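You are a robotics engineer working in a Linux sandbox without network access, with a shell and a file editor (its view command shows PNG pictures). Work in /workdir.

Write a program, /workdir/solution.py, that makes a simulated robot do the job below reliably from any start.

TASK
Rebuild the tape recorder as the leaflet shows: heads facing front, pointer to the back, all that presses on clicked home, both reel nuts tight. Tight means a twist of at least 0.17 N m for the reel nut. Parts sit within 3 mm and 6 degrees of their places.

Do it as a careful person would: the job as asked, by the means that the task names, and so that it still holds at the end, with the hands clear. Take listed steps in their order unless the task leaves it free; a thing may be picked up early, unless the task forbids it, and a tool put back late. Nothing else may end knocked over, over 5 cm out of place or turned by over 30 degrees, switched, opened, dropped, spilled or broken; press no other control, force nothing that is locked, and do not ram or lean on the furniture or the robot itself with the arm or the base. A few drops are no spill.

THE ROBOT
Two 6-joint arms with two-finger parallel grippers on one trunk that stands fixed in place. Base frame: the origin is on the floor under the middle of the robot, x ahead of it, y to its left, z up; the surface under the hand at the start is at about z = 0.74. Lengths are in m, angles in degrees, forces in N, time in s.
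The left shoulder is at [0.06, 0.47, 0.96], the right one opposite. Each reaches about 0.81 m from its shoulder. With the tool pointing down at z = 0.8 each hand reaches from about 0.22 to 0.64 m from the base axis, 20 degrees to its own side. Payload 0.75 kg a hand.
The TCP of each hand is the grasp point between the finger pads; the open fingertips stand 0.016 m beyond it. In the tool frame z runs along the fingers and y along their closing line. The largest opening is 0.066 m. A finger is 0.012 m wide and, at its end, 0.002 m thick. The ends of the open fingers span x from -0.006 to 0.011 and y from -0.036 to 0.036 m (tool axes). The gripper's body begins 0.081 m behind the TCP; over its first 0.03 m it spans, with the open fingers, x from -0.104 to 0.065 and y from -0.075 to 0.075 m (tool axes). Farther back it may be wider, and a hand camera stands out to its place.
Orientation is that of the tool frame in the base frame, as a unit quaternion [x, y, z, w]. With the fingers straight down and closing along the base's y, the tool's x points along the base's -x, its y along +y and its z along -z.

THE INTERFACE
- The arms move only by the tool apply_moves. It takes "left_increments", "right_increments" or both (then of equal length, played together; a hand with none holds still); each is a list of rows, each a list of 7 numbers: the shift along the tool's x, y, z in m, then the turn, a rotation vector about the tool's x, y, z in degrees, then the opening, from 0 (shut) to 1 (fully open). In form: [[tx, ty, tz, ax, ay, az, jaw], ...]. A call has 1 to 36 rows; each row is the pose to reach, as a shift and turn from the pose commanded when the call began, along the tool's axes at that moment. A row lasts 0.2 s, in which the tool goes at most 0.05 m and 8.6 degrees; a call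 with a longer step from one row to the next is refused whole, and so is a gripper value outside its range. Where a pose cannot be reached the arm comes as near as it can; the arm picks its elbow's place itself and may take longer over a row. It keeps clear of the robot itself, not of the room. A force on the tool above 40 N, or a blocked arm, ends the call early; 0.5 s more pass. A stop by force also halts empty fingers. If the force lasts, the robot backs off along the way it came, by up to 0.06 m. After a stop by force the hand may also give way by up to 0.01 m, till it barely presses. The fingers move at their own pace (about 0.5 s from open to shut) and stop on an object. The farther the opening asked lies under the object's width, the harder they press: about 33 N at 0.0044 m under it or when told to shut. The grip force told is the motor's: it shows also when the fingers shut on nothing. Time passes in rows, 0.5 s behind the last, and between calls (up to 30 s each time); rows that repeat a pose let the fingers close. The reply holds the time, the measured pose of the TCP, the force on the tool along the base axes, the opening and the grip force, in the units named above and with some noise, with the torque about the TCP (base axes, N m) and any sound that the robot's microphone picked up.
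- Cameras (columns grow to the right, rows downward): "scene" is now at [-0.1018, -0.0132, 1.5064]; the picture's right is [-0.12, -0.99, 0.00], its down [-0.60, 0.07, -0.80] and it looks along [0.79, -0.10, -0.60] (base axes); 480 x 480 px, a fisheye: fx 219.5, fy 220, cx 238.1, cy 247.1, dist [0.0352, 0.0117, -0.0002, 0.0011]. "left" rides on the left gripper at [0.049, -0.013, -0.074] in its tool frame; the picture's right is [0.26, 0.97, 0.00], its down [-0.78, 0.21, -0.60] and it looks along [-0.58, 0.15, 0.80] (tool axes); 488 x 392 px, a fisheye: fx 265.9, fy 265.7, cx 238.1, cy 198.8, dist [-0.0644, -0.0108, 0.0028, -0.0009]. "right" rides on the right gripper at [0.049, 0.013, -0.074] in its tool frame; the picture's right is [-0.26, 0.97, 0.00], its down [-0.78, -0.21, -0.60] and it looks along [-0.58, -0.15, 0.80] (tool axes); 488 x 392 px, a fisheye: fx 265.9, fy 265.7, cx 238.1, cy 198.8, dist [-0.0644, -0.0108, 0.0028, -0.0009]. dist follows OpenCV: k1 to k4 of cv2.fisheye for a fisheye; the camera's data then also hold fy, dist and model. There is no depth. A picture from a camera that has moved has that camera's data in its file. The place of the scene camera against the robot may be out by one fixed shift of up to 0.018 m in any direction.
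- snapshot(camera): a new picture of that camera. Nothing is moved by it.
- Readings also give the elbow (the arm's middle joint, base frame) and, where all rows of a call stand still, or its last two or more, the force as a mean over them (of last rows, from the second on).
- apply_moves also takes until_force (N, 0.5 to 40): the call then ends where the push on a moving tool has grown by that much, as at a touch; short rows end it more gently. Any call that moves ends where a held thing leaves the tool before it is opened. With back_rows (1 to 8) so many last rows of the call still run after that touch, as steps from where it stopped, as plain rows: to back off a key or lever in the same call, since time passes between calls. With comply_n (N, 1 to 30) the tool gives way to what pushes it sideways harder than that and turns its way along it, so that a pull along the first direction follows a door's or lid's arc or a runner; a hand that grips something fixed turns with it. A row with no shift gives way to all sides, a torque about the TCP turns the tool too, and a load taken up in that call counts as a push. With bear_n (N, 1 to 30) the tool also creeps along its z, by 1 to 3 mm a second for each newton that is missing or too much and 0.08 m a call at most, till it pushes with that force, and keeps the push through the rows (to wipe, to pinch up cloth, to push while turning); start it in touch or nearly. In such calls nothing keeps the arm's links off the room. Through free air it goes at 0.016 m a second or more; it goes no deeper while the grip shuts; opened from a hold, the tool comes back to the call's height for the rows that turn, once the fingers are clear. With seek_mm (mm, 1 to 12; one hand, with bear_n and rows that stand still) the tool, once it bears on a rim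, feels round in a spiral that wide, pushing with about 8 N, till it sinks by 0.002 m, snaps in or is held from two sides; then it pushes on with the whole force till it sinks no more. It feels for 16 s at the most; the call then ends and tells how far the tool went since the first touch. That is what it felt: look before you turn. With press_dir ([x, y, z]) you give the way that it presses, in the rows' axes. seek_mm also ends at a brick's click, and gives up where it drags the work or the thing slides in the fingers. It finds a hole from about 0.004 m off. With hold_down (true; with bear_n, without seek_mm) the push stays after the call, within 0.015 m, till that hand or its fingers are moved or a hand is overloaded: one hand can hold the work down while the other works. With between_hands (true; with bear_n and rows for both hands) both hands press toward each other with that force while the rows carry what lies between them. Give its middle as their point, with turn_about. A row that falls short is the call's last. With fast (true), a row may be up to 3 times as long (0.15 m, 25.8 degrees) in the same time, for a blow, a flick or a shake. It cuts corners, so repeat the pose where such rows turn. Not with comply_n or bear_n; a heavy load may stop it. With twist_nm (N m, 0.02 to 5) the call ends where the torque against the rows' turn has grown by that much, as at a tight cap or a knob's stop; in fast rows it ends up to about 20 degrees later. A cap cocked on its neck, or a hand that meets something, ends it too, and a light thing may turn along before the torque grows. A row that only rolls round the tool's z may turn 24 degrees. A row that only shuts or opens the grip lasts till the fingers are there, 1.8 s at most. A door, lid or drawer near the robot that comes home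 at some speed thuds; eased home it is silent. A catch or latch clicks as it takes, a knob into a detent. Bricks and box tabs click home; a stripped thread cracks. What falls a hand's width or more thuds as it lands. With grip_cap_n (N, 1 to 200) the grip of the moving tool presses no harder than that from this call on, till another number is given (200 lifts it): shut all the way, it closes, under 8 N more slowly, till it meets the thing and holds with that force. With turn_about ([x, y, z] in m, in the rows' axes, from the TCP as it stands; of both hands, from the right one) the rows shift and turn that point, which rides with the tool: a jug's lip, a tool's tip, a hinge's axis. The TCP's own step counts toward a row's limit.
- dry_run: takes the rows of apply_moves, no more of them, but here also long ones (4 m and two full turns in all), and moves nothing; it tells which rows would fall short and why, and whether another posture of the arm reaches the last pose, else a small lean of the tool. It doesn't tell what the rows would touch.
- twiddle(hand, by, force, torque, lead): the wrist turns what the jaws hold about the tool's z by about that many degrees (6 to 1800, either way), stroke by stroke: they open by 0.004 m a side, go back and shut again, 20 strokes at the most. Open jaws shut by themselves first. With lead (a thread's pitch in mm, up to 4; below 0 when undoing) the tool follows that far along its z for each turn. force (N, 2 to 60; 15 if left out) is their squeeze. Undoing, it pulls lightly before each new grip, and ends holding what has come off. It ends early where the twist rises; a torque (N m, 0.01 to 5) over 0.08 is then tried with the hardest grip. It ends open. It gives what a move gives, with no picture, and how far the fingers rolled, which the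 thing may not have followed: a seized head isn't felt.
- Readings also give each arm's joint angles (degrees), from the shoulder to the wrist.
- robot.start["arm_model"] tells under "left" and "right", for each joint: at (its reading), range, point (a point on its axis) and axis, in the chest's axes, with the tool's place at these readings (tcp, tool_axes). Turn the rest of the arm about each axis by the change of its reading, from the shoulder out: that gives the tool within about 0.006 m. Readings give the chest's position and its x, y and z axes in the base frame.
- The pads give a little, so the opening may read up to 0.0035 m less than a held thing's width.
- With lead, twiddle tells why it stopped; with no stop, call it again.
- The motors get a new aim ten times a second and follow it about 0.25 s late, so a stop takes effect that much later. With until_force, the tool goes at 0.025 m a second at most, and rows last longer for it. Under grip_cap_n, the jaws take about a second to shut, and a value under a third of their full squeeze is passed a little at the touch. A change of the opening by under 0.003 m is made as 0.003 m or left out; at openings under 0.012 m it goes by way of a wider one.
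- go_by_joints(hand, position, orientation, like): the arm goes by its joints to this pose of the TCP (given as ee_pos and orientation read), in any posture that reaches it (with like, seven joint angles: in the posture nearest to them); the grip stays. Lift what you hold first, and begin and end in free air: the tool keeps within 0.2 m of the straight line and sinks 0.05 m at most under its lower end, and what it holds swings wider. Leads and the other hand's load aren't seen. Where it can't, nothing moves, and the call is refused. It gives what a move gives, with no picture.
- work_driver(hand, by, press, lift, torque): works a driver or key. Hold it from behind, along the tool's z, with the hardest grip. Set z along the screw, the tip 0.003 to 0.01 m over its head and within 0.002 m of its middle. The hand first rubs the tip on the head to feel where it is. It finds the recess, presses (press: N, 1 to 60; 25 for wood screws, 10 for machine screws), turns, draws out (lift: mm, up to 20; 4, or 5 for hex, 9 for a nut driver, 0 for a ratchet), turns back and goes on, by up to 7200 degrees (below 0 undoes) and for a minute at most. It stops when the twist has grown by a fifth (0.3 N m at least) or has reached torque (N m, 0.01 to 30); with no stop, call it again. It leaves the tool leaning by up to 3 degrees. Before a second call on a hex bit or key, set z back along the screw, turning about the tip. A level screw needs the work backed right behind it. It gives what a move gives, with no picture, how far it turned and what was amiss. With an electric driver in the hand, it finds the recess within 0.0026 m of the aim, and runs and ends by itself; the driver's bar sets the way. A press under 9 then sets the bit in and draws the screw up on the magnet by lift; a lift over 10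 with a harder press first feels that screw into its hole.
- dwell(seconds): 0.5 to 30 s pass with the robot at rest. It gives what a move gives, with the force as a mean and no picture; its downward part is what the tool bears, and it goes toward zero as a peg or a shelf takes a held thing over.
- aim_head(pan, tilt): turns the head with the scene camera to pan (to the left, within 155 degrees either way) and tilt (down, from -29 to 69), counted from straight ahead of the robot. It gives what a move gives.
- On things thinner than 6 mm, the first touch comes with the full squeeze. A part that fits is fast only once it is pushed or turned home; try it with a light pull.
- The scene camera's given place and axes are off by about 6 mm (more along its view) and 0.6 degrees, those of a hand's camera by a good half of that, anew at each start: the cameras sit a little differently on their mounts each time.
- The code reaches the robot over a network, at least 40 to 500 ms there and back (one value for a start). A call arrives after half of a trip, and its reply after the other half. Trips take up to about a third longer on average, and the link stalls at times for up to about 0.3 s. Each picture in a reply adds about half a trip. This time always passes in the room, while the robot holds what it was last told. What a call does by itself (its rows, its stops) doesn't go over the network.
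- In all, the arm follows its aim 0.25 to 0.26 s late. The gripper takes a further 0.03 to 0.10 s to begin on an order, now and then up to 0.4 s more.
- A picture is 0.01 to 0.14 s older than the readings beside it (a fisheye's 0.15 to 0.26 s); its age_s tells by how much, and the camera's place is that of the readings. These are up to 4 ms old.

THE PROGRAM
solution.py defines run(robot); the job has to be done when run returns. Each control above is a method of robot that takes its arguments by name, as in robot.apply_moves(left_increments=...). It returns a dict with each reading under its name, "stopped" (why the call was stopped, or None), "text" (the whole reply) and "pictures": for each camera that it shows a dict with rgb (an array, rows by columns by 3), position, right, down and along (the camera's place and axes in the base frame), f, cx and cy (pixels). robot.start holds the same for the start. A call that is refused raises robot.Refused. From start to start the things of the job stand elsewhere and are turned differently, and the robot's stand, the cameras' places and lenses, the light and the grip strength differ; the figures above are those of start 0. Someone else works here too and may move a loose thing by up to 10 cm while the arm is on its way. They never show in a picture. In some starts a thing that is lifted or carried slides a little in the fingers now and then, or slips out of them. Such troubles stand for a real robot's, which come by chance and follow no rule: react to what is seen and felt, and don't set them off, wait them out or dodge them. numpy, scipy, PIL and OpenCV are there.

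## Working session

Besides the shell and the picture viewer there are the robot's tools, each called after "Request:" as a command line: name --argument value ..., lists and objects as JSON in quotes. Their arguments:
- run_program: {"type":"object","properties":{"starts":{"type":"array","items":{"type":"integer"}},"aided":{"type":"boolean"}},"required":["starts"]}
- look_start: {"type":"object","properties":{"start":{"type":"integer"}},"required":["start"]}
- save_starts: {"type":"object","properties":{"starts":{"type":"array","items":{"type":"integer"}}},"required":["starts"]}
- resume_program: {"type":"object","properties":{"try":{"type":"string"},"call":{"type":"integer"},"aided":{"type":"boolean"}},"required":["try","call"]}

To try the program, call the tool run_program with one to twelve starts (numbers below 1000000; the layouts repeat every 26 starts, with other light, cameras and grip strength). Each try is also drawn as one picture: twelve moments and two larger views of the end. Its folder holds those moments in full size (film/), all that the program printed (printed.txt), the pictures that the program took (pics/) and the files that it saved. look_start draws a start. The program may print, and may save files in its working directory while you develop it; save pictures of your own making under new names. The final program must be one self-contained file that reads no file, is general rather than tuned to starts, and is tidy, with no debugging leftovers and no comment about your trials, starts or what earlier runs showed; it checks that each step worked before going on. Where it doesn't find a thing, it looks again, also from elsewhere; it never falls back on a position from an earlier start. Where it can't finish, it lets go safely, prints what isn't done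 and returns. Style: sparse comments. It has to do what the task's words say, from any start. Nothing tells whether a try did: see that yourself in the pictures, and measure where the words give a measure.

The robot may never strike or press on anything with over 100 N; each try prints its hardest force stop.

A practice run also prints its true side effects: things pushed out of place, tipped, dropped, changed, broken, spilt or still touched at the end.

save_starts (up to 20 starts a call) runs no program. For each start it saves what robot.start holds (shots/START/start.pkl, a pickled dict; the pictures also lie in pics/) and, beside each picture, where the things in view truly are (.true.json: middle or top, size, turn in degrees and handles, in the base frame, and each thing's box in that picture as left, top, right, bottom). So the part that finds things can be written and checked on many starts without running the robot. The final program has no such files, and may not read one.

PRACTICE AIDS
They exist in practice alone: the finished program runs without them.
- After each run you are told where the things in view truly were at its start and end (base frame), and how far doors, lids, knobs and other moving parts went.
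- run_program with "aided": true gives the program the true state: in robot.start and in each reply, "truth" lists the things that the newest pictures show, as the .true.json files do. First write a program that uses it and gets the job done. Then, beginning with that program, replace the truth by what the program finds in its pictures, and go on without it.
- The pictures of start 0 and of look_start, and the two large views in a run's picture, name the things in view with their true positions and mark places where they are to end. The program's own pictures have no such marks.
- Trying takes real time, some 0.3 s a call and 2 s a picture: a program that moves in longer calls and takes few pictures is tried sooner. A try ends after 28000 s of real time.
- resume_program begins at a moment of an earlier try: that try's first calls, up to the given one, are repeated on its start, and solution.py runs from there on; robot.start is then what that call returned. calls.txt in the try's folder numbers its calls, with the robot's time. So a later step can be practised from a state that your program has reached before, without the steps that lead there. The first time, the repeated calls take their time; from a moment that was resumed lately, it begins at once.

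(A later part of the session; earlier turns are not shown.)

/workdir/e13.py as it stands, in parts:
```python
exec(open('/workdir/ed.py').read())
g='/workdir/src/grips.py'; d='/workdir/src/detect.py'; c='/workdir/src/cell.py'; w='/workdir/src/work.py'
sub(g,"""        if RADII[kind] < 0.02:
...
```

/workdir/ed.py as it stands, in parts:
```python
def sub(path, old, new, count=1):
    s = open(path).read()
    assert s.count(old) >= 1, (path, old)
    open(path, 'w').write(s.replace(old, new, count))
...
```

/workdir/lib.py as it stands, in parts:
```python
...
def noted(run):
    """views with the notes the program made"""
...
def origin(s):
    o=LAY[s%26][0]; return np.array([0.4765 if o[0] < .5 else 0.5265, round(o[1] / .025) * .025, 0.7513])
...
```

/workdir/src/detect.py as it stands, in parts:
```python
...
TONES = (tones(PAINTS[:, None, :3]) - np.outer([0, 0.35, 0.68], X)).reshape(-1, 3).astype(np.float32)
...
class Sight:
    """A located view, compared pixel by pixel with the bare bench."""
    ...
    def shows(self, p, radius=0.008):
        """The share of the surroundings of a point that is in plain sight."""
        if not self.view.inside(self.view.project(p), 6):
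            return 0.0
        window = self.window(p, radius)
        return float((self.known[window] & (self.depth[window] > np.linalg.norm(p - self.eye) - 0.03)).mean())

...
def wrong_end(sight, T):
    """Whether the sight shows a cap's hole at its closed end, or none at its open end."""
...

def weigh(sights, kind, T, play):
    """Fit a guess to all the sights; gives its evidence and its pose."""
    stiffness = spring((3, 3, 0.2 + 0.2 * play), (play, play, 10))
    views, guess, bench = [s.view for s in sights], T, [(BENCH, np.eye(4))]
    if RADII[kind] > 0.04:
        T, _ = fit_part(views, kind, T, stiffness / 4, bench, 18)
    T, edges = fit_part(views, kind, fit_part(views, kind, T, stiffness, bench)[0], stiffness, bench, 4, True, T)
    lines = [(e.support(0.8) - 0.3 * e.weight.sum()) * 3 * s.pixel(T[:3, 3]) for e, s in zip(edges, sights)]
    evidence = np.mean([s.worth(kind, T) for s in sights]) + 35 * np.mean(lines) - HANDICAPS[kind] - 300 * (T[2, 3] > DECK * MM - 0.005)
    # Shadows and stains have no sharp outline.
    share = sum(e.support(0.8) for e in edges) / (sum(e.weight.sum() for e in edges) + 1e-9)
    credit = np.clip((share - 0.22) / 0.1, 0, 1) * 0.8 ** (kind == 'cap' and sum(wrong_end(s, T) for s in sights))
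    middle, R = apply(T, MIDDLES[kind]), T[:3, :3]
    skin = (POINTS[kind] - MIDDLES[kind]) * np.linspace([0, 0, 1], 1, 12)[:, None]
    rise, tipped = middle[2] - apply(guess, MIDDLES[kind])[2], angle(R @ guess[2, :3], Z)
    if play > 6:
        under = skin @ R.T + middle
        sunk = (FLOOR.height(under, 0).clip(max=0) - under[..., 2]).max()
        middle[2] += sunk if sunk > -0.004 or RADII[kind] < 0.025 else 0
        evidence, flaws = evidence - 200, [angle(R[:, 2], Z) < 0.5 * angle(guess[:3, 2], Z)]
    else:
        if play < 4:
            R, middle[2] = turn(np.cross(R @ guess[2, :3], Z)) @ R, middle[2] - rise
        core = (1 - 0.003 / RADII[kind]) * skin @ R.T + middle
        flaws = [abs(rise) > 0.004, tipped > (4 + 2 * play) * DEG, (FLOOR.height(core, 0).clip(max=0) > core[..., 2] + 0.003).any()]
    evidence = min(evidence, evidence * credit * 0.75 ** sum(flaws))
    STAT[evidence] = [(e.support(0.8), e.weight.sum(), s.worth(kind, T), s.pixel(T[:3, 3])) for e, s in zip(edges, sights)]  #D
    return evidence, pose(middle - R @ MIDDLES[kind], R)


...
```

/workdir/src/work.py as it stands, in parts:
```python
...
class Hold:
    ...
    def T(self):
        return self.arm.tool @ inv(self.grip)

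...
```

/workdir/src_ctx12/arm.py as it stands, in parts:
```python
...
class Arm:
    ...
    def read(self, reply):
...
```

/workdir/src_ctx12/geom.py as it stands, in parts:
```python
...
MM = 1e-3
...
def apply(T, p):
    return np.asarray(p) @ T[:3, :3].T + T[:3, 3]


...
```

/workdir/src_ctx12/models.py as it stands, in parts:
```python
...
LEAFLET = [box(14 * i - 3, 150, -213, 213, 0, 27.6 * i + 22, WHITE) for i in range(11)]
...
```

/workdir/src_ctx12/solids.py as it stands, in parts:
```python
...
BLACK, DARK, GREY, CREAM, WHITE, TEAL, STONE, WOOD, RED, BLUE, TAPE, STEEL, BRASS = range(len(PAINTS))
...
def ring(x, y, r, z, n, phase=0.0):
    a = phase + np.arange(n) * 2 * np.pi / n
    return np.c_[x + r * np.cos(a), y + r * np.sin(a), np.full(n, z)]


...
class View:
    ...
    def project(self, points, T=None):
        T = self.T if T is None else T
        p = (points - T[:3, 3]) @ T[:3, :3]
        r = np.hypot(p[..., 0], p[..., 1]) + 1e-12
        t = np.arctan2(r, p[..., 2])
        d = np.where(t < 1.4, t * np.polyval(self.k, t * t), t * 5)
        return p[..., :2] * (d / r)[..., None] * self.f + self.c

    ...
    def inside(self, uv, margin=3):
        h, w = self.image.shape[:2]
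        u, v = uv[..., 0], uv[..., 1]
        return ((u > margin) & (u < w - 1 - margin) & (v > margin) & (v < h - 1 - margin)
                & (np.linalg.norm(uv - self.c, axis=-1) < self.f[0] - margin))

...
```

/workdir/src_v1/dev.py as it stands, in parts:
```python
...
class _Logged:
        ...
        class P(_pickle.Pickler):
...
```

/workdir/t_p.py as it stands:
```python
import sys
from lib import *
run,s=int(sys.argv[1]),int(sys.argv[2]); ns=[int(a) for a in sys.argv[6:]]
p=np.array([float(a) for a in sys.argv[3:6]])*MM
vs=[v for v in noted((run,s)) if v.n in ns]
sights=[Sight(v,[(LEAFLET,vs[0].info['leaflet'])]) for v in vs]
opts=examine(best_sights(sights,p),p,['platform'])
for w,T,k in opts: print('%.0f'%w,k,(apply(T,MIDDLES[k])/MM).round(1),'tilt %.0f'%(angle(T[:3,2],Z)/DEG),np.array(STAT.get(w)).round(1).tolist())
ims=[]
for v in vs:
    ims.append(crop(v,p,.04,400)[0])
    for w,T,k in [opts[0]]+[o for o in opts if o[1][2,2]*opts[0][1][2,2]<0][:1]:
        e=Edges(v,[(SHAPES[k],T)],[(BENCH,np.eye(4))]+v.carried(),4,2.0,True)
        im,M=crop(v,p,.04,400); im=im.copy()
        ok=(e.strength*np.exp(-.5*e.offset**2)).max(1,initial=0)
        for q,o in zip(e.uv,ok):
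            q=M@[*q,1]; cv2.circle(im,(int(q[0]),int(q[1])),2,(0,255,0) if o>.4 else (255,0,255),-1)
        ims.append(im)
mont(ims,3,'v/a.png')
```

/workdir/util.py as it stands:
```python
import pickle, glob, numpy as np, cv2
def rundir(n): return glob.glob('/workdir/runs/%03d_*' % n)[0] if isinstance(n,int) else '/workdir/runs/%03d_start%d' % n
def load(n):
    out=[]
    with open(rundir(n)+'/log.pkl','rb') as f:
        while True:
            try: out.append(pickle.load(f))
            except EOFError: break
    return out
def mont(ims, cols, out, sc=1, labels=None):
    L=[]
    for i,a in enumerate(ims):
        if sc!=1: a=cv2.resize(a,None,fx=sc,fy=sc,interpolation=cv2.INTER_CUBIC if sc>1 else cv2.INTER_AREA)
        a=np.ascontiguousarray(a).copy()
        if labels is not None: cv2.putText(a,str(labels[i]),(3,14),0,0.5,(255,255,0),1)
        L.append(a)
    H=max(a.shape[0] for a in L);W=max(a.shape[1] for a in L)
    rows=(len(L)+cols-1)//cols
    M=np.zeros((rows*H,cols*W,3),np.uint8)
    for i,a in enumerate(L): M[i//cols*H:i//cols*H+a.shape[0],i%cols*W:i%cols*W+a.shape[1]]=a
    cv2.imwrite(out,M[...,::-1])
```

```bash
cd /workdir; cat > t_p2.py <<'EOF'
import sys,glob
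from lib import *
from multiprocessing import Pool
def one(rs):
    out=[]
    for v in noted(rs):
        if not v.truth or v.info['support']<=0 or v.label=='platform': continue
        for t in v.truth:
            if 'platform' in t['name'] and (t['tilt']<25 or t['tilt']>170):
                c=np.array(t['centre'])-origin(rs[1])
                if c[2]>.03: continue
                d=np.linalg.norm(c-v.T[:3,3])
                if d>.26 or not v.inside(v.project(c),40): continue
                if np.random.rand()>(.25 if t['tilt']<90 else 1): continue
                s=Sight(v,[(LEAFLET,v.info['leaflet'])])
                if s.shows(c,.02)<.9: continue
                uv=v.project(c+np.vstack([ring(0,0,r,6,12) for r in (9,14,19)])*MM).round().astype(int)
                try: out.append((rs[1],v.n,t['tilt']>90,np.median(s.tone[uv[:,1],uv[:,0],0])))
                except IndexError: pass
    return out
if __name__=='__main__':
    jobs=[(19,s) for s in (260,261,264,265,269,272)]+[(18,s) for s in (234,235,236,237,239,242,243,244,247,249,251,252)]
    print(TONES[3*DARK],TONES[3*STEEL])
    with Pool(2) as P:
        for j,r in zip(jobs,P.imap(one,jobs)):
            print(j,'up',np.sort([x[3] for x in r if not x[2]]),'down',np.sort([x[3] for x in r if x[2]]),flush=True)
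EOF
timeout 500 python -u t_p2.py
```

```text
[ 4.39  0.11 -0.16] [ 5.25  0.03 -0.1 ]
(19, 260) up [4.65] down [5.16 5.34 5.53]
(19, 261) up [] down [5.06 5.07 5.07 5.36 5.37 5.38 5.56 5.57 5.58]
(19, 264) up [4.56] down [4.86 5.04 5.6 ]
(19, 265) up [4.79] down [4.73 5.28 5.34]
(19, 269) up [4.51 4.52 4.66] down [5.27 5.31 5.45]
(19, 272) up [4.54 4.58 4.61 4.94] down [4.77 4.92 5.2  5.39 5.42 5.43 5.46 5.67]
(18, 234) up [4.32 4.54 4.65 4.67 4.75] down []
(18, 235) up [4.5  4.55 4.55 4.68] down []
(18, 236) up [4.36] down []
(18, 237) up [4.39] down []
(18, 239) up [4.86] down [4.71 5.11 5.15 5.15 5.19 5.2  5.23 5.31 5.31 5.35 5.37 5.38 5.39 5.39 5.43 5.43 5.44 5.52]
(18, 242) up [4.61 4.62 4.7 ] down []
(18, 243) up [4.54 4.56 4.57 4.6 ] down []
(18, 244) up [4.52 4.53 4.58] down []
(18, 247) up [4.27 4.46 4.59 4.66 4.7 ] down []
(18, 249) up [4.6  4.61 4.62 4.63 4.63 4.69] down []
(18, 251) up [4.56 4.57 4.59 4.65 4.66 4.68 4.94] down []
(18, 252) up [4.34 4.53 4.7 ] down []
```

```bash
cd /workdir; cp -r src src_ctx13a; cat > e.py <<'EOF'
exec(open('/workdir/ed.py').read())
sub('src/detect.py','''def weigh(sights, kind, T, play):''','''def wrong_face(sight, T):
    """Whether the sight shows a lying platform bright on its felt side, or dark on its bare one."""
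    uv = sight.view.project(apply(T, ring(0, 0, 14, 6, 24) * MM))
    light = np.median(ndimage.map_coordinates(sight.tone[..., 0], uv.T[::-1], order=0, mode='nearest'))
    return light > 5.0 if T[2, 2] > 0.9 else T[2, 2] < -0.9 and light < 4.7


def weigh(sights, kind, T, play):''')
sub('src/detect.py','''    credit = np.clip((share - 0.22) / 0.1, 0, 1) * 0.8 ** (kind == 'cap' and sum(wrong_end(s, T) for s in sights))''',
'''    upended = {'cap': wrong_end, 'platform': wrong_face}.get(kind)
    credit = np.clip((share - 0.22) / 0.1, 0, 1) * 0.8 ** (sum(upended(s, T) for s in sights) if upended else 0)''')
EOF
python e.py; timeout 300 python t_p.py 19 261 -121.5 -329 6 84 86 | head -3;  timeout 300 python t_p.py 19 261 -121.5 -329 6 127 129 | head -3; ls cases | wc -l; ls cases | head -5; timeout 560 python -u t_case.py hard > hard13.txt; grep -c ^ok hard13.txt; grep -v ^ok hard13.txt | cut -c1-220
```

```text
13250 platform [-121.7 -329.8    6.2] tilt 180 [[44.5, 70.8, 12371.0, 0.6], [39.1, 67.8, 12300.6, 0.6]]
13230 platform [-121.6 -329.7    7.3] tilt 177 [[46.3, 69.1, 12430.7, 0.6], [40.0, 66.0, 12358.9, 0.6]]
13218 platform [-121.6 -329.6    7.4] tilt 177 [[46.6, 69.1, 12443.6, 0.6], [39.6, 66.0, 12337.6, 0.6]]
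13173 platform [-121.3 -329.9    6.2] tilt 180 [[43.5, 70.8, 12468.9, 0.6], [35.7, 68.1, 12341.3, 0.6]]
13167 platform [-121.2 -329.8    7.6] tilt 177 [[45.9, 70.6, 12539.8, 0.6], [37.0, 66.3, 12386.1, 0.6]]
13163 platform [-121.2 -329.7    7.6] tilt 177 [[45.9, 70.0, 12543.0, 0.6], [36.6, 66.3, 12384.7, 0.6]]
237
14_104_111.pkl
14_104_139.pkl
14_104_165.pkl
14_104_196.pkl
14_104_224.pkl
79
weak14_106_267[0, 2] cap [-208   -3   -4] t86 y81: lead 21 err [-0.9  0.3  0.1] | cap 1655 t90 z-4 h-2 | cap 1652 t90 z-4 h-3 | cap 1634 t90 z-4 h177 | cap 1616 t90 z-4 h177 3s
weak14_106_330[0, 2] cap [-208   -3   -4] t86 y81: lead 106 err [-0.7  0.1  0.1] | cap 1737 t90 z-4 h175 | cap 1709 t90 z-4 h173 | cap 1696 t90 z-4 h176 | cap 1631 t90 z-4 h-6 4s
weak14_106_330[2, 4] cap [-208   -3   -4] t86 y81: lead 14 err [-0.6  0.3  0.1] | cap 1539 t90 z-4 h-7 | cap 1528 t90 z-4 h-6 | cap 1525 t90 z-4 h174 | cap 1521 t90 z-4 h176 5s
weak14_115_449[0, 2] cap [-157 -138    7] t90 y0: lead 2 err [-0.5 -0.6  0.7] | cap 1791 t90 z7 h-91 | cap 1789 t90 z7 h91 | cap 1784 t90 z7 h92 | cap 1780 t90 z7 h89 2s
weak14_115_449[2, 4] cap [-157 -138    7] t90 y0: lead 156 err [-1.3 -0.8  0.7] | cap 1953 t90 z7 h87 | cap 1932 t90 z7 h89 | cap 1916 t90 z7 h91 | cap 1797 t90 z7 h-93 2s
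weak14_115_563[0, 2] cap [-117  321    7] t86 y-30: lead 15 err [-0.3  0.4  0.7] | cap 1930 t90 z7 h-118 | cap 1915 t90 z7 h59 | cap 1896 t90 z7 h60 | cap 1896 t90 z7 h-119 2s
weak14_115_563[2, 4] cap [-117  321    7] t86 y-30: lead 73 err [-0.5  0.8  0.7] | cap 1483 t90 z7 h-124 | cap 1472 t90 z7 h-123 | cap 1454 t90 z7 h-122 | cap 1410 t90 z7 h56 2s
BAD 14_117_254[0, 2] guide roller [-217  -70   -1] t90 y-89: lead 2 err [-1.6 -0.2 -2.9] | cap 916 t90 z-4 h8 | cap 915 t90 z-4 h-174 | cap 887 t90 z-4 h-171 | guide roller 853 t90 z-2 h-180 4s
weak14_117_254[2, 4] guide roller [-217  -70   -1] t90 y-89: lead 111 err [-0.6  0.5 -0.5] | guide roller 1008 t90 z-2 h-178 | guide roller 999 t90 z-2 h-179 | cap 897 t90 z-4 h-174 | nut 886 t90 z0 h-177 4s
weak14_121_234[2, 4] guide roller [-208 -279   -1] t90 y90: lead 177 err [ 1.4 -1.2 -0.5] | guide roller 601 t90 z-2 h-179 | guide roller 502 t90 z-2 h-172 | cap 424 t90 z-4 h-175 | cap 324 t90 z-4 h2 5s
weak14_142_393[0, 2] cap [-119 -329    7] t86 y-1: lead 60 err [-0.7 -0.9  0.7] | cap 1642 t90 z7 h90 | cap 1630 t90 z7 h87 | cap 1582 t90 z7 h-94 | cap 1545 t90 z7 h-92 2s
weak14_142_393[2, 4] cap [-119 -329    7] t86 y-1: lead 144 err [-0.4 -0.5  0.7] | cap 1678 t90 z7 h-92 | cap 1673 t90 z7 h-95 | cap 1664 t90 z7 h-89 | cap 1533 t90 z7 h90 2s
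weak14_142_504[0, 2] cap [ -98 -298    7] t86 y-180: lead 57 err [-1.3 -0.4  0.7] | cap 1839 t90 z7 h84 | cap 1782 t90 z7 h-89 | cap 1714 t90 z7 h-86 | cap 1665 t90 z7 h-97 2s
weak14_142_504[2, 4] cap [ -98 -298    7] t86 y-180: lead 157 err [-1.8 -0.4  0.7] | cap 1787 t90 z7 h88 | cap 1736 t90 z7 h90 | cap 1689 t90 z7 h87 | cap 1630 t90 z7 h-92 2s
weak14_142_504[4, 6] cap [ -98 -298    7] t86 y-180: lead 130 err [-1.2 -0.6  0.7] | cap 1615 t90 z7 h89 | cap 1587 t90 z7 h90 | cap 1576 t90 z7 h89 | cap 1486 t90 z7 h-89 2s
weak14_144_135[0, 2] blue head [-163   98    8] t90 y-48: lead 196 err [-0.3  0.8  0. ] | blue head 2847 t90 z8 h-151 | blue head 2814 t90 z8 h-152 | blue head 2814 t90 z8 h-152 | blue head 2650 t90 z9 h-151 8s
weak14_144_135[2, 4] blue head [-163   98    8] t90 y-48: lead 98 err [-0.6  0.1 -0. ] | blue head 2478 t90 z8 h-150 | blue head 2476 t90 z8 h-150 | blue head 2379 t90 z8 h-150 | blue head 2377 t90 z8 h-150 9s
```

```bash
cd /workdir; cat src/geom.py; sed -n 75,240p src/solids.py; sed -n 40,140p src/models.py
```

```text
from collections import Counter
from contextlib import suppress
from itertools import product

import cv2
import numpy as np
from scipy import ndimage, optimize
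from scipy.spatial.transform import Rotation

MM = 1e-3
DEG = np.pi / 180
X, Y, Z = np.eye(3)


# ---------------------------------------------------------------- poses

def unit(v):
    return v / np.maximum(np.linalg.norm(v, axis=-1, keepdims=True), 1e-12)


def wrap(a):
    return (a + np.pi) % (2 * np.pi) - np.pi


def turn(v):
    return cv2.Rodrigues(np.asarray(v, float))[0]


def turn_vector(R):
    return Rotation.from_matrix(R).as_rotvec()


def pose(p=(0, 0, 0), R=None):
    T = np.eye(4)
    T[:3, 3] = p
    if R is not None:
        T[:3, :3] = R
    return T


def inv(T):
    return pose(-T[:3, :3].T @ T[:3, 3], T[:3, :3].T)


def apply(T, p):
    return np.asarray(p) @ T[:3, :3].T + T[:3, 3]


def shifted(T, d):
    return pose(T[:3, 3] + d, T[:3, :3])


def nudged(T, d):
    """T shifted by d[:3] and turned about its own origin by d[3:], both in the outer axes."""
    return pose(T[:3, 3] + d[:3], turn(d[3:]) @ T[:3, :3])


def gap(A, B):
    """The nudge that takes A to B."""
    return np.r_[B[:3, 3] - A[:3, 3], turn_vector(B[:3, :3] @ A[:3, :3].T)]


def angle(a, b):
    return np.arccos(np.clip(unit(a) @ unit(b), -1, 1))
            depth[near], owner[near], paint[near] = t0[hit], k, s.paints[face]
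            steep[near] = np.minimum(1 - s.normals[face] @ T[2, :3], 1.2)
    return depth, steep, paint, owner


# ---------------------------------------------------------------- pictures

class View:
    """One fisheye picture and the pose T of its camera (x right, y down, z along)."""

    def __init__(self, picture):
        self.image = cv2.GaussianBlur(picture['rgb'].astype(np.float32), (0, 0), 0.5)
        self.f = np.array([picture['f'], picture['fy']])
        self.c = np.array([picture['cx'], picture['cy']])
        self.k = np.r_[np.asarray(picture['dist'])[::-1], 1.0]
        u, _, vt = np.linalg.svd(np.c_[picture['right'], picture['down'], picture['along']])
        self.T = pose(picture['position'], u @ vt)
        self.riders = []

    def project(self, points, T=None):
        T = self.T if T is None else T
        p = (points - T[:3, 3]) @ T[:3, :3]
        r = np.hypot(p[..., 0], p[..., 1]) + 1e-12
        t = np.arctan2(r, p[..., 2])
        d = np.where(t < 1.4, t * np.polyval(self.k, t * t), t * 5)
        return p[..., :2] * (d / r)[..., None] * self.f + self.c

    def rays(self, uv):
        m = (np.asarray(uv, float) - self.c) / self.f
        d = np.linalg.norm(m, axis=-1) + 1e-12
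        table = np.linspace(0, 1.4, 700)
        t = np.interp(d, table * np.polyval(self.k, table ** 2), table)
        return np.concatenate([m * (np.sin(t) / d)[..., None], np.cos(t)[..., None]], -1) @ self.T[:3, :3].T

    def inside(self, uv, margin=3):
        h, w = self.image.shape[:2]
        u, v = uv[..., 0], uv[..., 1]
        return ((u > margin) & (u < w - 1 - margin) & (v > margin) & (v < h - 1 - margin)
                & (np.linalg.norm(uv - self.c, axis=-1) < self.f[0] - margin))

    def sample(self, uv):
        flat = np.asarray(uv, np.float32).reshape(-1, uv.shape[-2], 2)
        out = cv2.remap(self.image, flat[..., 0], flat[..., 1], cv2.INTER_LINEAR, borderMode=cv2.BORDER_REPLICATE)
        return out.reshape(*uv.shape[:-1], 3)

    def carried(self):
        """What rides with the camera, placed in the world."""
        return [(solids, self.T @ T) for solids, T in self.riders]


class Edges:
    """Points on the edges that some solids should show in a view, and the picture's edges near them."""

    def __init__(self, view, sought, others, reach, spacing=3.0, keen=False):
        self.view, self.keen = view, keen
        eye = view.T[:3, 3]
        a, b, trust, source = [], [], [], []
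        for k, (solids, T) in enumerate(sought):
            o = (eye - T[:3, 3]) @ T[:3, :3]
            for j, s in enumerate(solids):
                front = (s.normals @ o > s.offsets)[s.faces]
                shown = np.flatnonzero(((front[:, 0] != front[:, 1]) | (front[:, 0] & s.sharp)) & (s.trust > 0))
                ends = apply(T, s.points)[s.ends[shown]]
                a.append(ends[:, 0]), b.append(ends[:, 1]), trust.append(np.full(len(shown), s.trust))
                source.append(np.c_[shown * 0 + k, shown * 0 + j, shown])
        a, b, trust, source = (np.concatenate(v) for v in (a, b, trust, source))
        along = unit(b - a)
        nearest = a + along * np.clip(((eye - a) * along).sum(1), 0, np.linalg.norm(b - a, axis=1))[:, None]
        pixels = np.linalg.norm(b - a, axis=1) / np.linalg.norm(nearest - eye, axis=1) * view.f[0]
        count = np.clip(np.ceil(pixels / spacing), 1, 400).astype(int)
        e = np.repeat(np.arange(len(a)), count)
        part = (np.arange(len(e)) - np.repeat(np.cumsum(count) - count, count) + 0.5) / count[e]
        points = a[e] + (b - a)[e] * part[:, None]
        uv = view.project(points)
        step = (view.project(points + along[e] * 1e-4) - uv) * 1e4 * (np.linalg.norm(b - a, axis=1) / count)[e, None]
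        keep = view.inside(uv)
        e, part, points, uv, step = e[keep], part[keep], points[keep], uv[keep], step[keep]
        normal = unit(step[:, ::-1] * [1, -1])
        n = len(uv)
        rays = view.rays(np.vstack([uv, uv - 1.2 * normal, uv + 1.2 * normal]))
        depth, steep, paint, owner = (a.reshape(3, n) for a in cast(eye, rays, sought + others))
        colour, depth = PAINTS[paint, :3] * np.exp(-0.7 * steep[..., None]), np.minimum(depth, 9)
        distance = np.linalg.norm(points - eye, axis=1)
        change = colour[2] - colour[1]
        vague = ((paint[1:] >= STEEL) | (owner[1:] < 0)).any(0)
        hidden = (depth[0] < distance - 0.0012) | ((owner[1:] >= len(sought)) & (depth[1:] < distance - 0.01)).any(0)
        flush = np.abs(depth[1] - depth[2]) < 0.004
        contrast = np.linalg.norm(change, axis=1)
        vague |= keen & (contrast < 12)
        keep = ~hidden & ((contrast > 12) | (vague & ~flush))
        self.points, self.uv, self.normal = points[keep], uv[keep], normal[keep]
        self.source, self.part = source[e][keep], part[keep]
        self.weight = (trust[e] * np.minimum(np.linalg.norm(step, axis=1) / 3, 1) * np.where(vague, 0.5, 1))[keep]
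        self.change, self.vague = change[keep], vague[keep]
        self.search(reach)

    def search(self, reach):
        if not len(self.uv):
            self.offset = self.strength = np.zeros((0, 1))
            return
        s = np.arange(-reach - 2, reach + 3.0)
        line = self.uv[:, None] + s[:, None] * self.normal[:, None]
        side = self.normal[:, None, ::-1] * [0.8, -0.8]
        left, middle, right = (self.view.sample(line + side * k * (1.5 if self.keen else 1)) for k in (-1, 0, 1))
        profile = (left + middle + right) / 3
        slope = (profile[:, 2:] - profile[:, :-2]) / 2
        signed, size = (slope * unit(self.change)[:, None]).sum(2), np.linalg.norm(slope, axis=2)
        r = size if self.keen else np.where(self.vague[:, None], size, signed)
        before, peak, after = r[:, :-2], r[:, 1:-1], r[:, 2:]
        found = (peak > before) & (peak >= after) & self.view.inside(line[:, 2:-2], 2)
        self.offset = s[2:-2] + np.clip(0.5 * (after - before) / np.maximum(2 * peak - before - after, 1e-6), -1, 1)
        if self.keen:
            # Shade and glare upset the colours: take any edge that runs the right way.
            clear = np.maximum(peak ** 2 - 0.52 * ((left - right)[:, 2:-2] ** 2).sum(2), 0)
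            due = 2.5 + 0.025 * profile[:, 2:-2].mean(2)
            self.strength = found * clear / (clear + due ** 2) * np.where(self.vague[:, None] | (signed[:, 1:-1] > 0), 1, 0.7)
        else:
            due = np.where(self.vague, 20, np.clip(0.2 * np.linalg.norm(self.change, axis=1), 6, 30))
            self.strength = found * (peak > 2.5) * np.minimum(peak / due[:, None], 1) ** 2

    def pull(self, moved, width):
        """For points moved along their normals: where the nearby picture edges lie, and how much they count."""
        w = self.strength * np.exp(-0.5 * ((self.offset - moved[:, None]) / width) ** 2)
        total = w.sum(1)
        return (w * self.offset).sum(1) / (total + 1e-9), self.weight * total / (total + 0.1)

    def support(self, width=1.0):
        """The weight of the edges that the picture bears out."""
        return float(self.weight @ (self.strength * np.exp(-0.5 * (self.offset / width) ** 2)).max(1, initial=0))

    def slopes(self, pivot):
        """Pixels along the normal for a nudge of the points about the pivot."""
        g = np.stack([((self.view.project(self.points + 1e-5 * d) - self.uv) * self.normal).sum(1) for d in np.eye(3)], 1)
        return np.c_[g, np.cross(self.points - pivot, g)] * 1e5


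def best_nudge(edge_sets, pivot, stiffness, home, widths):
    """The nudge about the pivot that lays the edges on the pictures, held toward `home` by `stiffness`."""
    slopes = [e.slopes(pivot) for e in edge_sets]
    d = np.zeros(6)
    for width in widths:
        H, g = stiffness.copy(), stiffness @ home
        for e, J in zip(edge_sets, slopes):
            aim, w = e.pull(J @ d, width)
            w = w / max(1.0, (width / 2) ** 2)
            H += J.T @ (J * w[:, None])
            g += J.T @ (w * aim)
        d = np.linalg.solve(H, g)
    return d, H


def spring(shift, twist, axes=np.eye(3)):
    """Stiffness for spreads in mm and degrees along the given axes."""
    K = np.zeros((6, 6))
    K[:3, :3] = axes @ np.diag(np.ones(3) / (np.asarray(shift) * MM) ** 2) @ axes.T
    K[3:, 3:] = axes @ np.diag(np.ones(3) / (np.asarray(twist) * DEG) ** 2) @ axes.T
    return K

SHEET = np.array([(0, -208, 0), (0, 208, 0), (140, 208, 272), (140, -208, 272)]) * MM
LEAFLET = [box(14 * i - 3, 150, -213, 213, 0, 27.6 * i + 22, WHITE) for i in range(11)]


def finger(s):
    """The finger on the tool's side s, with the gripper shut."""
    def section(z, x0, x1, y0, y1):
        return [(x0, s * y0, z), (x1, s * y0, z), (x1, s * y1, z), (x0, s * y1, z)]
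    tip, waist = section(16, -0.65, 9.24, -0.11, 1.67), section(-37.9, -20.31, 19.7, 5.4, 25.72)
    lobe = [ring(17.96, -49.5, 9.88, s * y, 20)[:, [0, 2, 1]] for y in (7.3, 26.58)]
    return [Solid(tip, waist, BLACK), Solid(waist, section(-55.9, -26.88, 21, 7.24, 27.7), BLACK),
            Solid(*lobe, BLACK, trust=0.5),
            Solid(section(-55.9, -26, 25, 8, 27), section(-85, -26, 25, 9, 27), BLACK, trust=0)]


FINGERS = (finger(1), finger(-1))
JAW = 0.066


def fingers(opening):
    return [(FINGERS[0], pose([0, opening / 2, 0])), (FINGERS[1], pose([0, -opening / 2, 0]))]


# ---------------------------------------------------------------- the parts, in mm, standing as they do when fitted

def spot(r, z, paint):
    return round_bar(0, 0, r, z - 0.03, z + 0.03, paint)


def head(paint):
    bulge = prism([(-8.6 - 3.5 * (1 - t * t), 7.5 * t) for t in np.linspace(-1, 1, 7)], 0.7, 16.5, STEEL)
    pins = [round_bar(0, y, 1.2, -9, 0, BRASS, n=8, trust=0.5) for y in (-4.5, 4.5)]
    return [box(-8.6, 6.1, -7.7, 7.7, 0, 17.6, paint), bulge] + pins


def cover(trust):
    return [box(x0, x1, -y, y, z0, z1, paint, trust=trust) for x0, x1, y, z0, z1, paint in (
        (-18.7, 18.7, 62, 13, 15, DARK), (-18.7, -16.7, 62, 0, 13, DARK), (16.7, 18.7, 62, 0, 13, DARK), (-3.1, 3.1, 56, 15, 15.3, WHITE))]


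def reel(paint):
    def sector(r0, r1, a0, a1, z):
        return prism([(r * np.cos(a), r * np.sin(a)) for r, a in ((r0, a0), (r1, a0), (r1, a1), (r0, a1))], z, z + 0.6, paint)
    s = [round_bar(0, 0, 21.9, 0, 10.5, paint, n=32), spot(5.3, 10.5, BLACK)]
    for z in (0, 9.9):
        s += [sector(44.3, 51.1, a * DEG, (a + 12) * DEG, z) for a in range(0, 360, 12)]
        s += [sector(20, 47, (a - 17.6) * DEG, (a + 17.6) * DEG, z) for a in (0, 120, 240)]
    return s


SHAPES = {
    'black head': head(DARK), 'red head': head(RED), 'blue head': head(BLUE),
    'cover': cover(1.0),
    'pinch roller': [round_bar(0, 0, 13, 0, 13.7, DARK), round_bar(0, 0, 6.5, -0.03, 13.73, BRASS),
                     round_bar(0, 0, 3.7, -0.06, 13.76, BLACK)],
    'guide roller': [round_bar(0, 0, 9.75, z, z + 1.6, STEEL) for z in (0, 12.2)]
    + [round_bar(0, 0, 7.8, 1.6, 12.2, STEEL), round_bar(0, 0, 3.6, -0.03, 13.83, BLACK)],
    'cap': [round_bar(0, 0, 7.35, 0, 9.9, CREAM), spot(3.2, 0, GREY)],
    'knob': [round_bar(0, 0, 14.1, 0, 0.7, DARK), round_bar(0, 0, 14.1, 0.7, 2.9, DARK, r1=10.9, trust=0),
             round_bar(0, 0, 10.9, 2.9, 16, DARK), round_bar(0, 0, 10.9, 16, 17.3, DARK, r1=9.6), spot(3.3, 0, BLACK),
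             box(1, 11.2, -0.95, 0.95, 17, 17.5, WHITE), box(10.6, 11.2, -0.8, 0.8, 3.5, 16, WHITE)],
    'platform': [round_bar(0, 0, 26.1, 0, 10, STEEL), round_bar(0, 0, 25.7, 10, 12.3, DARK),
                 spot(4.25, 12.3, BLACK)],
    'red reel': reel(RED) + [round_bar(0, 0, 28, 0.6, 9.9, TAPE, n=32)], 'silver reel': reel(STEEL),
    'nut': [round_bar(0, 0, 11.95, 4.2, 13.9, DARK), round_bar(0, 0, 7.5, 0, 4.2, DARK, trust=0.3),
            spot(3.2, 13.9, BLACK)]}
HEADS, REELS = ('black head', 'red head', 'blue head'), ('red reel', 'silver reel')
BULKS = {**SHAPES, **dict.fromkeys(REELS, [round_bar(0, 0, 51.1, 0, 10.5, STEEL)])}
LANDMARKS = {'cover': cover(0.25), **{kind: BULKS[kind] for kind in ('platform', *REELS)}}
POINTS = {kind: np.vstack([s.points for s in solids]) for kind, solids in SHAPES.items()}
MIDDLES = {kind: solids[0].middle * [1, 1, 0] + Z * POINTS[kind][:, 2].max() / 2 for kind, solids in SHAPES.items()}
MIDDLES['red reel'] = MIDDLES['silver reel']
RADII = {kind: np.linalg.norm(POINTS[kind] - MIDDLES[kind], axis=1).max() for kind in SHAPES}


def seat(p, z):
    return pose(np.array([*p, DECK + z]) * MM)


# The leaflet's order: the kind, its seats, how far above its seat it meets its post (mm), and whether it clicks home.
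STEPS = [(kind, [seat((HEAD_X, y), BLOCK)], 9.0, True) for kind, y in zip(HEADS, HEAD_Y)] + [
    ('cover', [seat(COVER_AT, 18.0)], 8.9, True),
    ('pinch roller', [seat(POSTS[2], 12.2)], 21.7, False),
    ('guide roller', [seat(p, 12.2) for p in POSTS[:2]], 21.7, False),
    ('cap', [seat(p, 26.4) for p in POSTS], 7.5, True),
    ('knob', [seat(SHAFT, 3.2)], 9.4, True),
    ('platform', [seat(p, 1.6) for p in SPINDLES], 33.6, False),
    ('red reel', [seat(SPINDLES[0], 13.9)], 21.3, False),
    ('silver reel', [seat(SPINDLES[1], 13.9)], 21.3, False),
    ('nut', [seat(p, 30.7) for p in SPINDLES], 4.5, False)]
# A nut's seat is the start of its thread.
THREAD, PITCH = 6 * MM, 1 * MM
```

```bash
cd /workdir; cat src/arm.py src/locate.py
```

```text
# ---------------------------------------------------------------- arms

UPPER_ARM, ELBOW_KINK, FOREARM, HAND = np.hypot(0.3, 0.06), np.arctan2(0.06, 0.3), 0.3, 0.1997
STIFFNESS = np.array([60, 170, 230, 25, 50, 20.0])
JOINT_LOW = np.array([-170, -95, 23, -168, 14, -170]) * DEG
JOINT_HIGH = np.array([170, 68.5, 160, 168, 120, 170]) * DEG


def about_z(a):
    return np.array([[np.cos(a), -np.sin(a), 0], [np.sin(a), np.cos(a), 0], [0, 0, 1]])


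def about_y(a):
    return np.array([[np.cos(a), 0, np.sin(a)], [0, 1, 0], [-np.sin(a), 0, np.cos(a)]])


def slopes_of(function, x):
    """How the pose function(x) is nudged by each entry of x."""
    T = function(x)
    return np.stack([gap(T, function(x + 1e-5 * e)) for e in np.eye(len(x))], 1) * 1e5


class Arm:
    """One arm: its readings, its calibration against the bench and the slack of its joints."""

    def __init__(self, robot, name, bench):
        self.robot, self.name, self.side = robot, name, 1 if name == 'left' else -1
        self.shoulder = np.array(robot.start['arm_model'][name]['point'][1]) + robot.start['chest position']
        self.base = inv(bench)
        # Six joint offsets, then a nudge of the whole arm about its shoulder.
        self.errors = np.zeros(12)
        self.doubt = np.diag(np.r_[np.array([1.5, 1.5, 1.5, 4, 4, 4]) * DEG, np.array([20, 20, 8]) * MM,
                                   np.array([0.3, 0.3, 1.5]) * DEG] ** 2)
        self.drift = np.zeros(6)
        self.jaw, self.width, self.clicked, self.parked = 1.0, 0.0, False, False
        self.read(robot.start)
        self.forget_aim(0.4)
        self.told_mount = inv(self.chain(self.q)) @ View(robot.start['pictures'][name]).T
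        self.mount = self.told_mount.copy()

    def chain(self, q, links=False):
        """The tool in the base frame, as the motors tell it."""
        swing = about_z(-self.side * q[0])
        elbow = self.shoulder + swing @ about_y(q[1] + ELBOW_KINK)[:, 2] * UPPER_ARM
        fore = swing @ about_y(q[1] + q[2])
        wrist = elbow + fore[:, 2] * FOREARM
        R = fore @ about_z(-self.side * q[3]) @ about_y(q[4]) @ about_z(-self.side * q[5])
        return (elbow, wrist) if links else pose(wrist + R[:, 2] * HAND, R)

    def stand(self, errors):
        return self.base @ nudged(pose(self.shoulder), errors[6:]) @ pose(-self.shoulder)

    def place(self, q, errors=None):
        """The tool on the bench at joint readings q."""
        errors = self.errors if errors is None else errors
        return self.stand(errors) @ self.chain(q + errors[:6])

    @property
    def tool(self):
        return nudged(self.place(self.q), self.drift)

    @property
    def gaze(self):
        """The way from the camera to the fingertips, in the tool's axes."""
        return unit(PAD - self.mount[:3, 3])

    def joints(self, tools):
        """Joint readings that put the tool at these poses; nan where they are out of reach."""
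        return wrap(self.unchain(inv(self.stand(self.errors)) @ np.asarray(tools)) - self.errors[:6])

    def unchain(self, T):
        R = T[..., :3, :3]
        d = T[..., :3, 3] - R[..., 2] * HAND - self.shoulder
        heading, flat = np.arctan2(d[..., 1], d[..., 0]), np.hypot(d[..., 0], d[..., 1])
        c = ((d * d).sum(-1) - UPPER_ARM ** 2 - FOREARM ** 2) / (2 * UPPER_ARM * FOREARM)
        bend = np.arccos(np.where(np.abs(c) < 1, c, np.nan))
        lift = np.arctan2(flat, d[..., 2]) - np.arctan2(FOREARM * np.sin(bend), UPPER_ARM + FOREARM * np.cos(bend))
        ch, sh, cp, sp = np.cos(heading), np.sin(heading), np.cos(lift + bend), np.sin(lift + bend)
        M = np.stack([np.stack([ch * cp, sh * cp, -sp], -1), np.stack([-sh, ch, 0 * ch], -1),
                      np.stack([ch * sp, sh * sp, cp], -1)], -2) @ R
        return np.stack([-self.side * heading, lift - ELBOW_KINK, bend + ELBOW_KINK,
                      -self.side * np.arctan2(M[..., 1, 2], M[..., 0, 2]), np.arccos(np.clip(M[..., 2, 2], -1, 1)),
                      -self.side * np.arctan2(M[..., 2, 1], -M[..., 2, 0])], -1)

    def reaches(self, tools, beyond=0.0):
        q = self.joints(tools)
        return ((q > JOINT_LOW - beyond * np.array([0.4, 1, 1, 0.6, 0.8, 0.4])) & (q < JOINT_HIGH + beyond * 0.15)).all(-1)

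    def match(self, q, T):
        """Sharpen the rounded joint readings q with the finer tool reading T."""
        J = slopes_of(self.chain, q) * np.repeat([1 / 0.05 / MM, 1 / 0.04 / DEG], 3)[:, None]
        miss = gap(self.chain(q), T) * np.repeat([1 / 0.05 / MM, 1 / 0.04 / DEG], 3)
        return q + np.linalg.solve(J.T @ J + np.eye(6) / (0.3 * DEG) ** 2, J.T @ miss)

    def read(self, reply):
        n = self.name
        T = pose(reply[n + '_ee_pos'], Rotation.from_quat(reply[n + '_orientation']).as_matrix())
        self.q = self.match(np.array(reply[n + '_joint angles'])[[0, 1, 3, 4, 5, 6]] * DEG, T)
        self.opening, self.squeeze = reply[n + '_opening'], reply[n + '_gripper_force']
        self.force = self.base[:3, :3] @ reply.get(n + '_mean force', reply[n + '_wrist_force'])
        self.torque = self.base[:3, :3] @ reply[n + '_torque']
        self.reply = reply
        self.listen(reply)

    def listen(self, reply):
        heard = str(reply.get('heard'))
        self.clicked = 'pop' not in heard and (self.clicked or 'snap' in heard)

    def sag(self, q):
        """What the command must add to joint angles q to hold the arm's weight."""
        out = about_z(-self.side * q[0])[:, 0]
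        upper, fore, hand = np.diff([self.shoulder, *self.chain(q, True), self.chain(q)[:3, 3]], axis=0) @ out
        return np.array([0, -3.1 * (upper + fore + 0.45 * hand), -1.75 * (fore + 0.45 * hand), 0, -0.8 * hand, 0]) * DEG

    def command(self, q, lead=0, push=np.zeros(3)):
        """The pose to command so that the joints slide to q the way of `lead` and the tool pushes with a force."""
        sag = self.sag(q)
        slack = np.array([0.25, 0.2 - 0.35 * sag[1] / DEG, 0.4, 0.12, 0.08, 0.28]) * DEG
        give = slopes_of(self.chain, q)[:3].T @ (push @ self.base[:3, :3]) / STIFFNESS if push.any() else 0
        return self.chain(q + sag + lead * slack + give)

    def forget_aim(self, doubt=0.5):
        """The commanded pose isn't told: guess it from the pose."""
        self.aim, self.aim_doubt = self.command(self.q), np.full(6, (doubt * DEG) ** 2)

    def send(self, aims, jaws, **options):
        """Command these tool poses (base frame); steps that are too long are divided."""
        path, last = [], self.aim
        for T, jaw in zip(aims, jaws):
            d = gap(last, T)
            n = int(max(np.linalg.norm(d[:3]) / 0.047, np.linalg.norm(d[3:]) / (8.2 * DEG))) + 1
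            path += [(nudged(last, d * (i + 1) / n), jaw) for i in range(n)]
            last = T
        for i in range(0, len(path), 36):
            steps = [(inv(self.aim) @ T, jaw) for T, jaw in path[i:i + 36]]
            rows = [[*S[:3, 3], *(turn_vector(S[:3, :3]) / DEG), jaw] for S, jaw in steps]
            try:
                self.read(self.robot.apply_moves(**{self.name + '_increments': np.round(rows, 6).tolist()}, **options))
            except self.robot.Refused as refusal:
                raise Trouble('a move was refused (%s)' % refusal)
            self.aim, self.jaw = path[i:i + 36][-1]
            cut = self.reply['stopped'] or 'out of reach' in self.reply['text']
            if cut:
                self.forget_aim()
            if self.opening < 0.7 * self.width:
                self.width = 0.0
                raise Slip('the part slipped out of the fingers')
            if cut:
                return False
        return True

    def grip(self, opening, **options):
        if opening:
            self.width = 0.0
        self.send([self.aim], [min(opening / JAW, 1.0)], **options)

    def follow(self, path, jaw=None, rest=1, free=True, push=np.zeros(3), **options):
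        """Go through these joint readings, leading each joint by its slack."""
        if np.isnan(path).any():
            raise Trouble('the %s hand cannot reach its goal' % self.name)
        aims, mark, lead = [], self.q.copy(), np.zeros(6)
        for q in path:
            moves = np.abs(q - mark) > 0.08 * DEG
            lead, mark = np.where(moves, np.sign(q - mark), lead), np.where(moves, q, mark)
            aims.append(self.command(q, lead, push))
        aims += aims[-1:] * rest
        before = self.q
        done = self.send(aims, [self.jaw if jaw is None else jaw] * len(aims), **options)
        if done and free:
            miss = path[-1] - self.q
            self.aim_doubt += (0.03 * DEG + 0.004 * np.abs(self.q - before).max()) ** 2
            gain = np.where((lead != 0) | (np.abs(miss) > 0.3 * DEG), self.aim_doubt / (self.aim_doubt + (0.18 * DEG) ** 2), 0)
            self.aim_doubt = self.aim_doubt * (1 - gain) + (gain * np.maximum(np.abs(miss) - 0.35 * DEG, 0) / 2) ** 2
            self.aim = nudged(self.aim, -slopes_of(self.chain, self.q) @ (gain * miss))
        return done

    def line(self, T, step=0.025):
        """Joint readings along the straight way to T, slowing down toward its end."""
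        start = self.tool
        d = gap(start, T)
        n = int(max(np.linalg.norm(d[:3]) / step, np.linalg.norm(d[3:]) / (7 * DEG))) + 1
        parts = np.arange(1, n + 1) / n
        if np.linalg.norm(d[:3]) / n > 0.008:
            parts = np.r_[parts[:-1], 1 - 0.3 / n, 1]
        return self.through([nudged(start, d * p) for p in parts])

    def through(self, tools):
        """Joint readings for tool poses near the place of the last picture."""
        return self.joints([nudged(T, -self.drift) for T in tools])

    def go(self, T, step=0.025, **options):
        return self.follow(self.line(T, step), **options)

    def miss(self, T):
        return np.linalg.norm(T[:3, 3] - self.tool[:3, 3])

    def settle(self, T, tolerance, tries=4, **options):
        for _ in range(tries):
            if self.miss(T) < tolerance:
                break
            self.go(T, **options)

    def picture(self):
        reply = self.robot.snapshot(camera=self.name)
        self.listen(reply)
        view = View(reply['pictures'][self.name])
        self.q = self.match(self.q, view.T @ inv(self.told_mount))
        return self.placed(view)

    def placed(self, view):
        view.T = self.tool @ self.mount
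        view.riders = [(solids, inv(self.mount) @ T) for solids, T in fingers(self.opening)]
        return view

    def find_mount(self, view):
        """The camera sits a little differently each time: find its place from the fingers' outline."""
        view.T = self.mount
        for reach, widths in ((30, (18, 12)), (20, (10, 7)), (12, (6, 4)), (6, (3, 2)), (4, (1.5, 1))):
            edges = Edges(view, fingers(self.opening), [], reach)
            d, _ = best_nudge([edges], view.T[:3, 3], spring(3, 0.25), -gap(view.T, self.told_mount), widths)
            view.T = nudged(view.T, -d)
        self.mount = view.T

    def expected(self):
        """The camera's pose by the joints, its slopes by the calibration and how sure it is."""
        def camera(errors):
            return self.place(self.q, errors) @ self.mount
        J = slopes_of(camera, self.errors)
        return camera(self.errors), J, J @ self.doubt @ J.T + np.linalg.inv(spring(0.9, 0.22))

    def learn(self, camera, gained):
        """Take in a camera pose fitted under the expected one; `gained` is the picture's share of the stiffness."""
        guess, J, spread = self.expected()
        gain = self.doubt @ J.T @ np.linalg.inv(spread)
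        self.errors = self.errors + gain @ gap(guess, camera)
        self.doubt = self.doubt - gain @ (spread - np.linalg.inv(np.linalg.inv(spread) + gained)) @ gain.T
        self.doubt += np.diag(np.r_[np.full(6, 0.01 * DEG), np.full(3, 0.05 * MM), np.zeros(3)] ** 2)
        self.drift = gap(self.place(self.q), camera @ inv(self.mount))


class Trouble(Exception):
    """A step did not work as planned."""


class Slip(Trouble):
    """The fingers have lost their part."""


# ---------------------------------------------------------------- finding the bench

def mat_colour(rgb):
    """From 0 to 1: how much a colour is that of the teal mat."""
    r, g, b = np.moveaxis(rgb + 12, -1, 0)
    return np.clip((np.minimum(g, b * 1.12) / r - 1.12) / 0.2, 0, 1)


def mat_samples(eye, hiders=()):
    """Points in and round the mat, with +1 where the eye should see the mat and -1 where not."""
    x, y = np.meshgrid(np.arange(-0.25, 0.2, 0.012), np.arange(-0.45, 0.45, 0.012))
    points = np.c_[x.ravel(), y.ravel(), np.zeros(x.size)]
    rays = unit(points - eye)
    on_mat = cast(eye, rays, [(BENCH, np.eye(4))])[2] == TEAL
    free = cast(eye, rays, list(hiders))[3] < 0
    return points[free], np.where(on_mat, 1.0, -1.0)[free]


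def mat_agreement(view, teal, points, signs, cameras):
    scores = []
    for T in cameras:
        uv = view.project(points, T)
        seen = view.inside(uv)
        u, v = uv[seen].round().astype(int).T
        scores.append(teal[v, u] @ signs[seen])
    return np.array(scores)


def find_bench(view):
    """The bench frame in the base frame, roughly, from the scene camera."""
    teal = cv2.GaussianBlur(mat_colour(view.image), (0, 0), 1.5) - 0.3
    best = np.array([0.5, 0.0, 0.0])
    for span, n in (((0.2, 0.3, 0.0), (11, 15, 1)), ((0.04, 0.04, 0.3), (5, 5, 9)), ((0.02, 0.02, 0.06), (7, 7, 7))):
        grid = np.stack(np.meshgrid(*[np.linspace(-s, s, k) for s, k in zip(span, n)]), -1).reshape(-1, 3) + best
        frames = [pose([x, y, 0.751], about_z(a)) for x, y, a in np.vstack([best, grid])]
        points, signs = mat_samples((inv(frames[0]) @ view.T)[:3, 3])
        best = grid[mat_agreement(view, teal, points, signs, [inv(F) @ view.T for F in frames[1:]]).argmax()]
    return pose([*best[:2], 0.751], about_z(best[2]))


def rough_camera(view):
    """Turn a camera that is several degrees off until the mat lies where it should."""
    h, w = view.image.shape[:2]
    uv = np.stack(np.meshgrid(np.arange(0, w, 4), np.arange(0, h, 4)), -1)
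    free = cast(view.T[:3, 3], view.rays(uv.reshape(-1, 2)), view.carried())[3].reshape(uv.shape[:2]) < 0
    teal = cv2.GaussianBlur(mat_colour(view.image) - 0.4, (0, 0), 2) * cv2.resize(free.astype(np.float32), (w, h))
    points, signs = mat_samples(view.T[:3, 3])
    for span in (7.5, 2.5):
        steps = np.linspace(-span, span, 7) * DEG
        turns = np.stack(np.meshgrid(steps, steps, steps), -1).reshape(-1, 3)
        cameras = [nudged(view.T, np.r_[0, 0, 0, t]) for t in turns]
        view.T = cameras[mat_agreement(view, teal, points, signs, cameras).argmax()]


def fit_camera(view, guess, spread, known, others, reach):
    """Move the camera until the bench and the known parts lie on the picture. Gives the stiffness and the support."""
    stiffness = np.linalg.inv(spread)
    while True:
        edges = Edges(view, [(BENCH, np.eye(4))] + known, others + view.carried(), reach)
        d, H = best_nudge([edges], view.T[:3, 3], stiffness, -gap(view.T, guess), reach * np.array([0.5, 0.35, 0.25]))
        edges.offset = edges.offset - (edges.slopes(view.T[:3, 3]) @ d)[:, None]
        view.T = nudged(view.T, -d)
        if reach <= 4:
            return H - stiffness, edges.support() / max(edges.weight.sum(), 20)
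        reach = max(4, int(reach * 0.55))


def locate(arm, view, landmarks=(), others=()):
    """Fix the camera's place from the picture and let the arm learn from it."""
    guess, _, spread = arm.expected()
    unsure = np.sqrt(np.trace(spread[3:, 3:])) * view.f[0]
    before = view.T
    for wide in (unsure > 8, True):
        view.T = before
        if wide:
            rough_camera(view)
        reach = 24 if wide else int(np.clip(3 * unsure, 7, 24))
        gained, support = fit_camera(view, guess, spread, [] if wide else list(landmarks), list(others), reach)
        if support > 0.5:
            arm.learn(view.T, gained)
            return support
    view.T = before
    return 0.0
```

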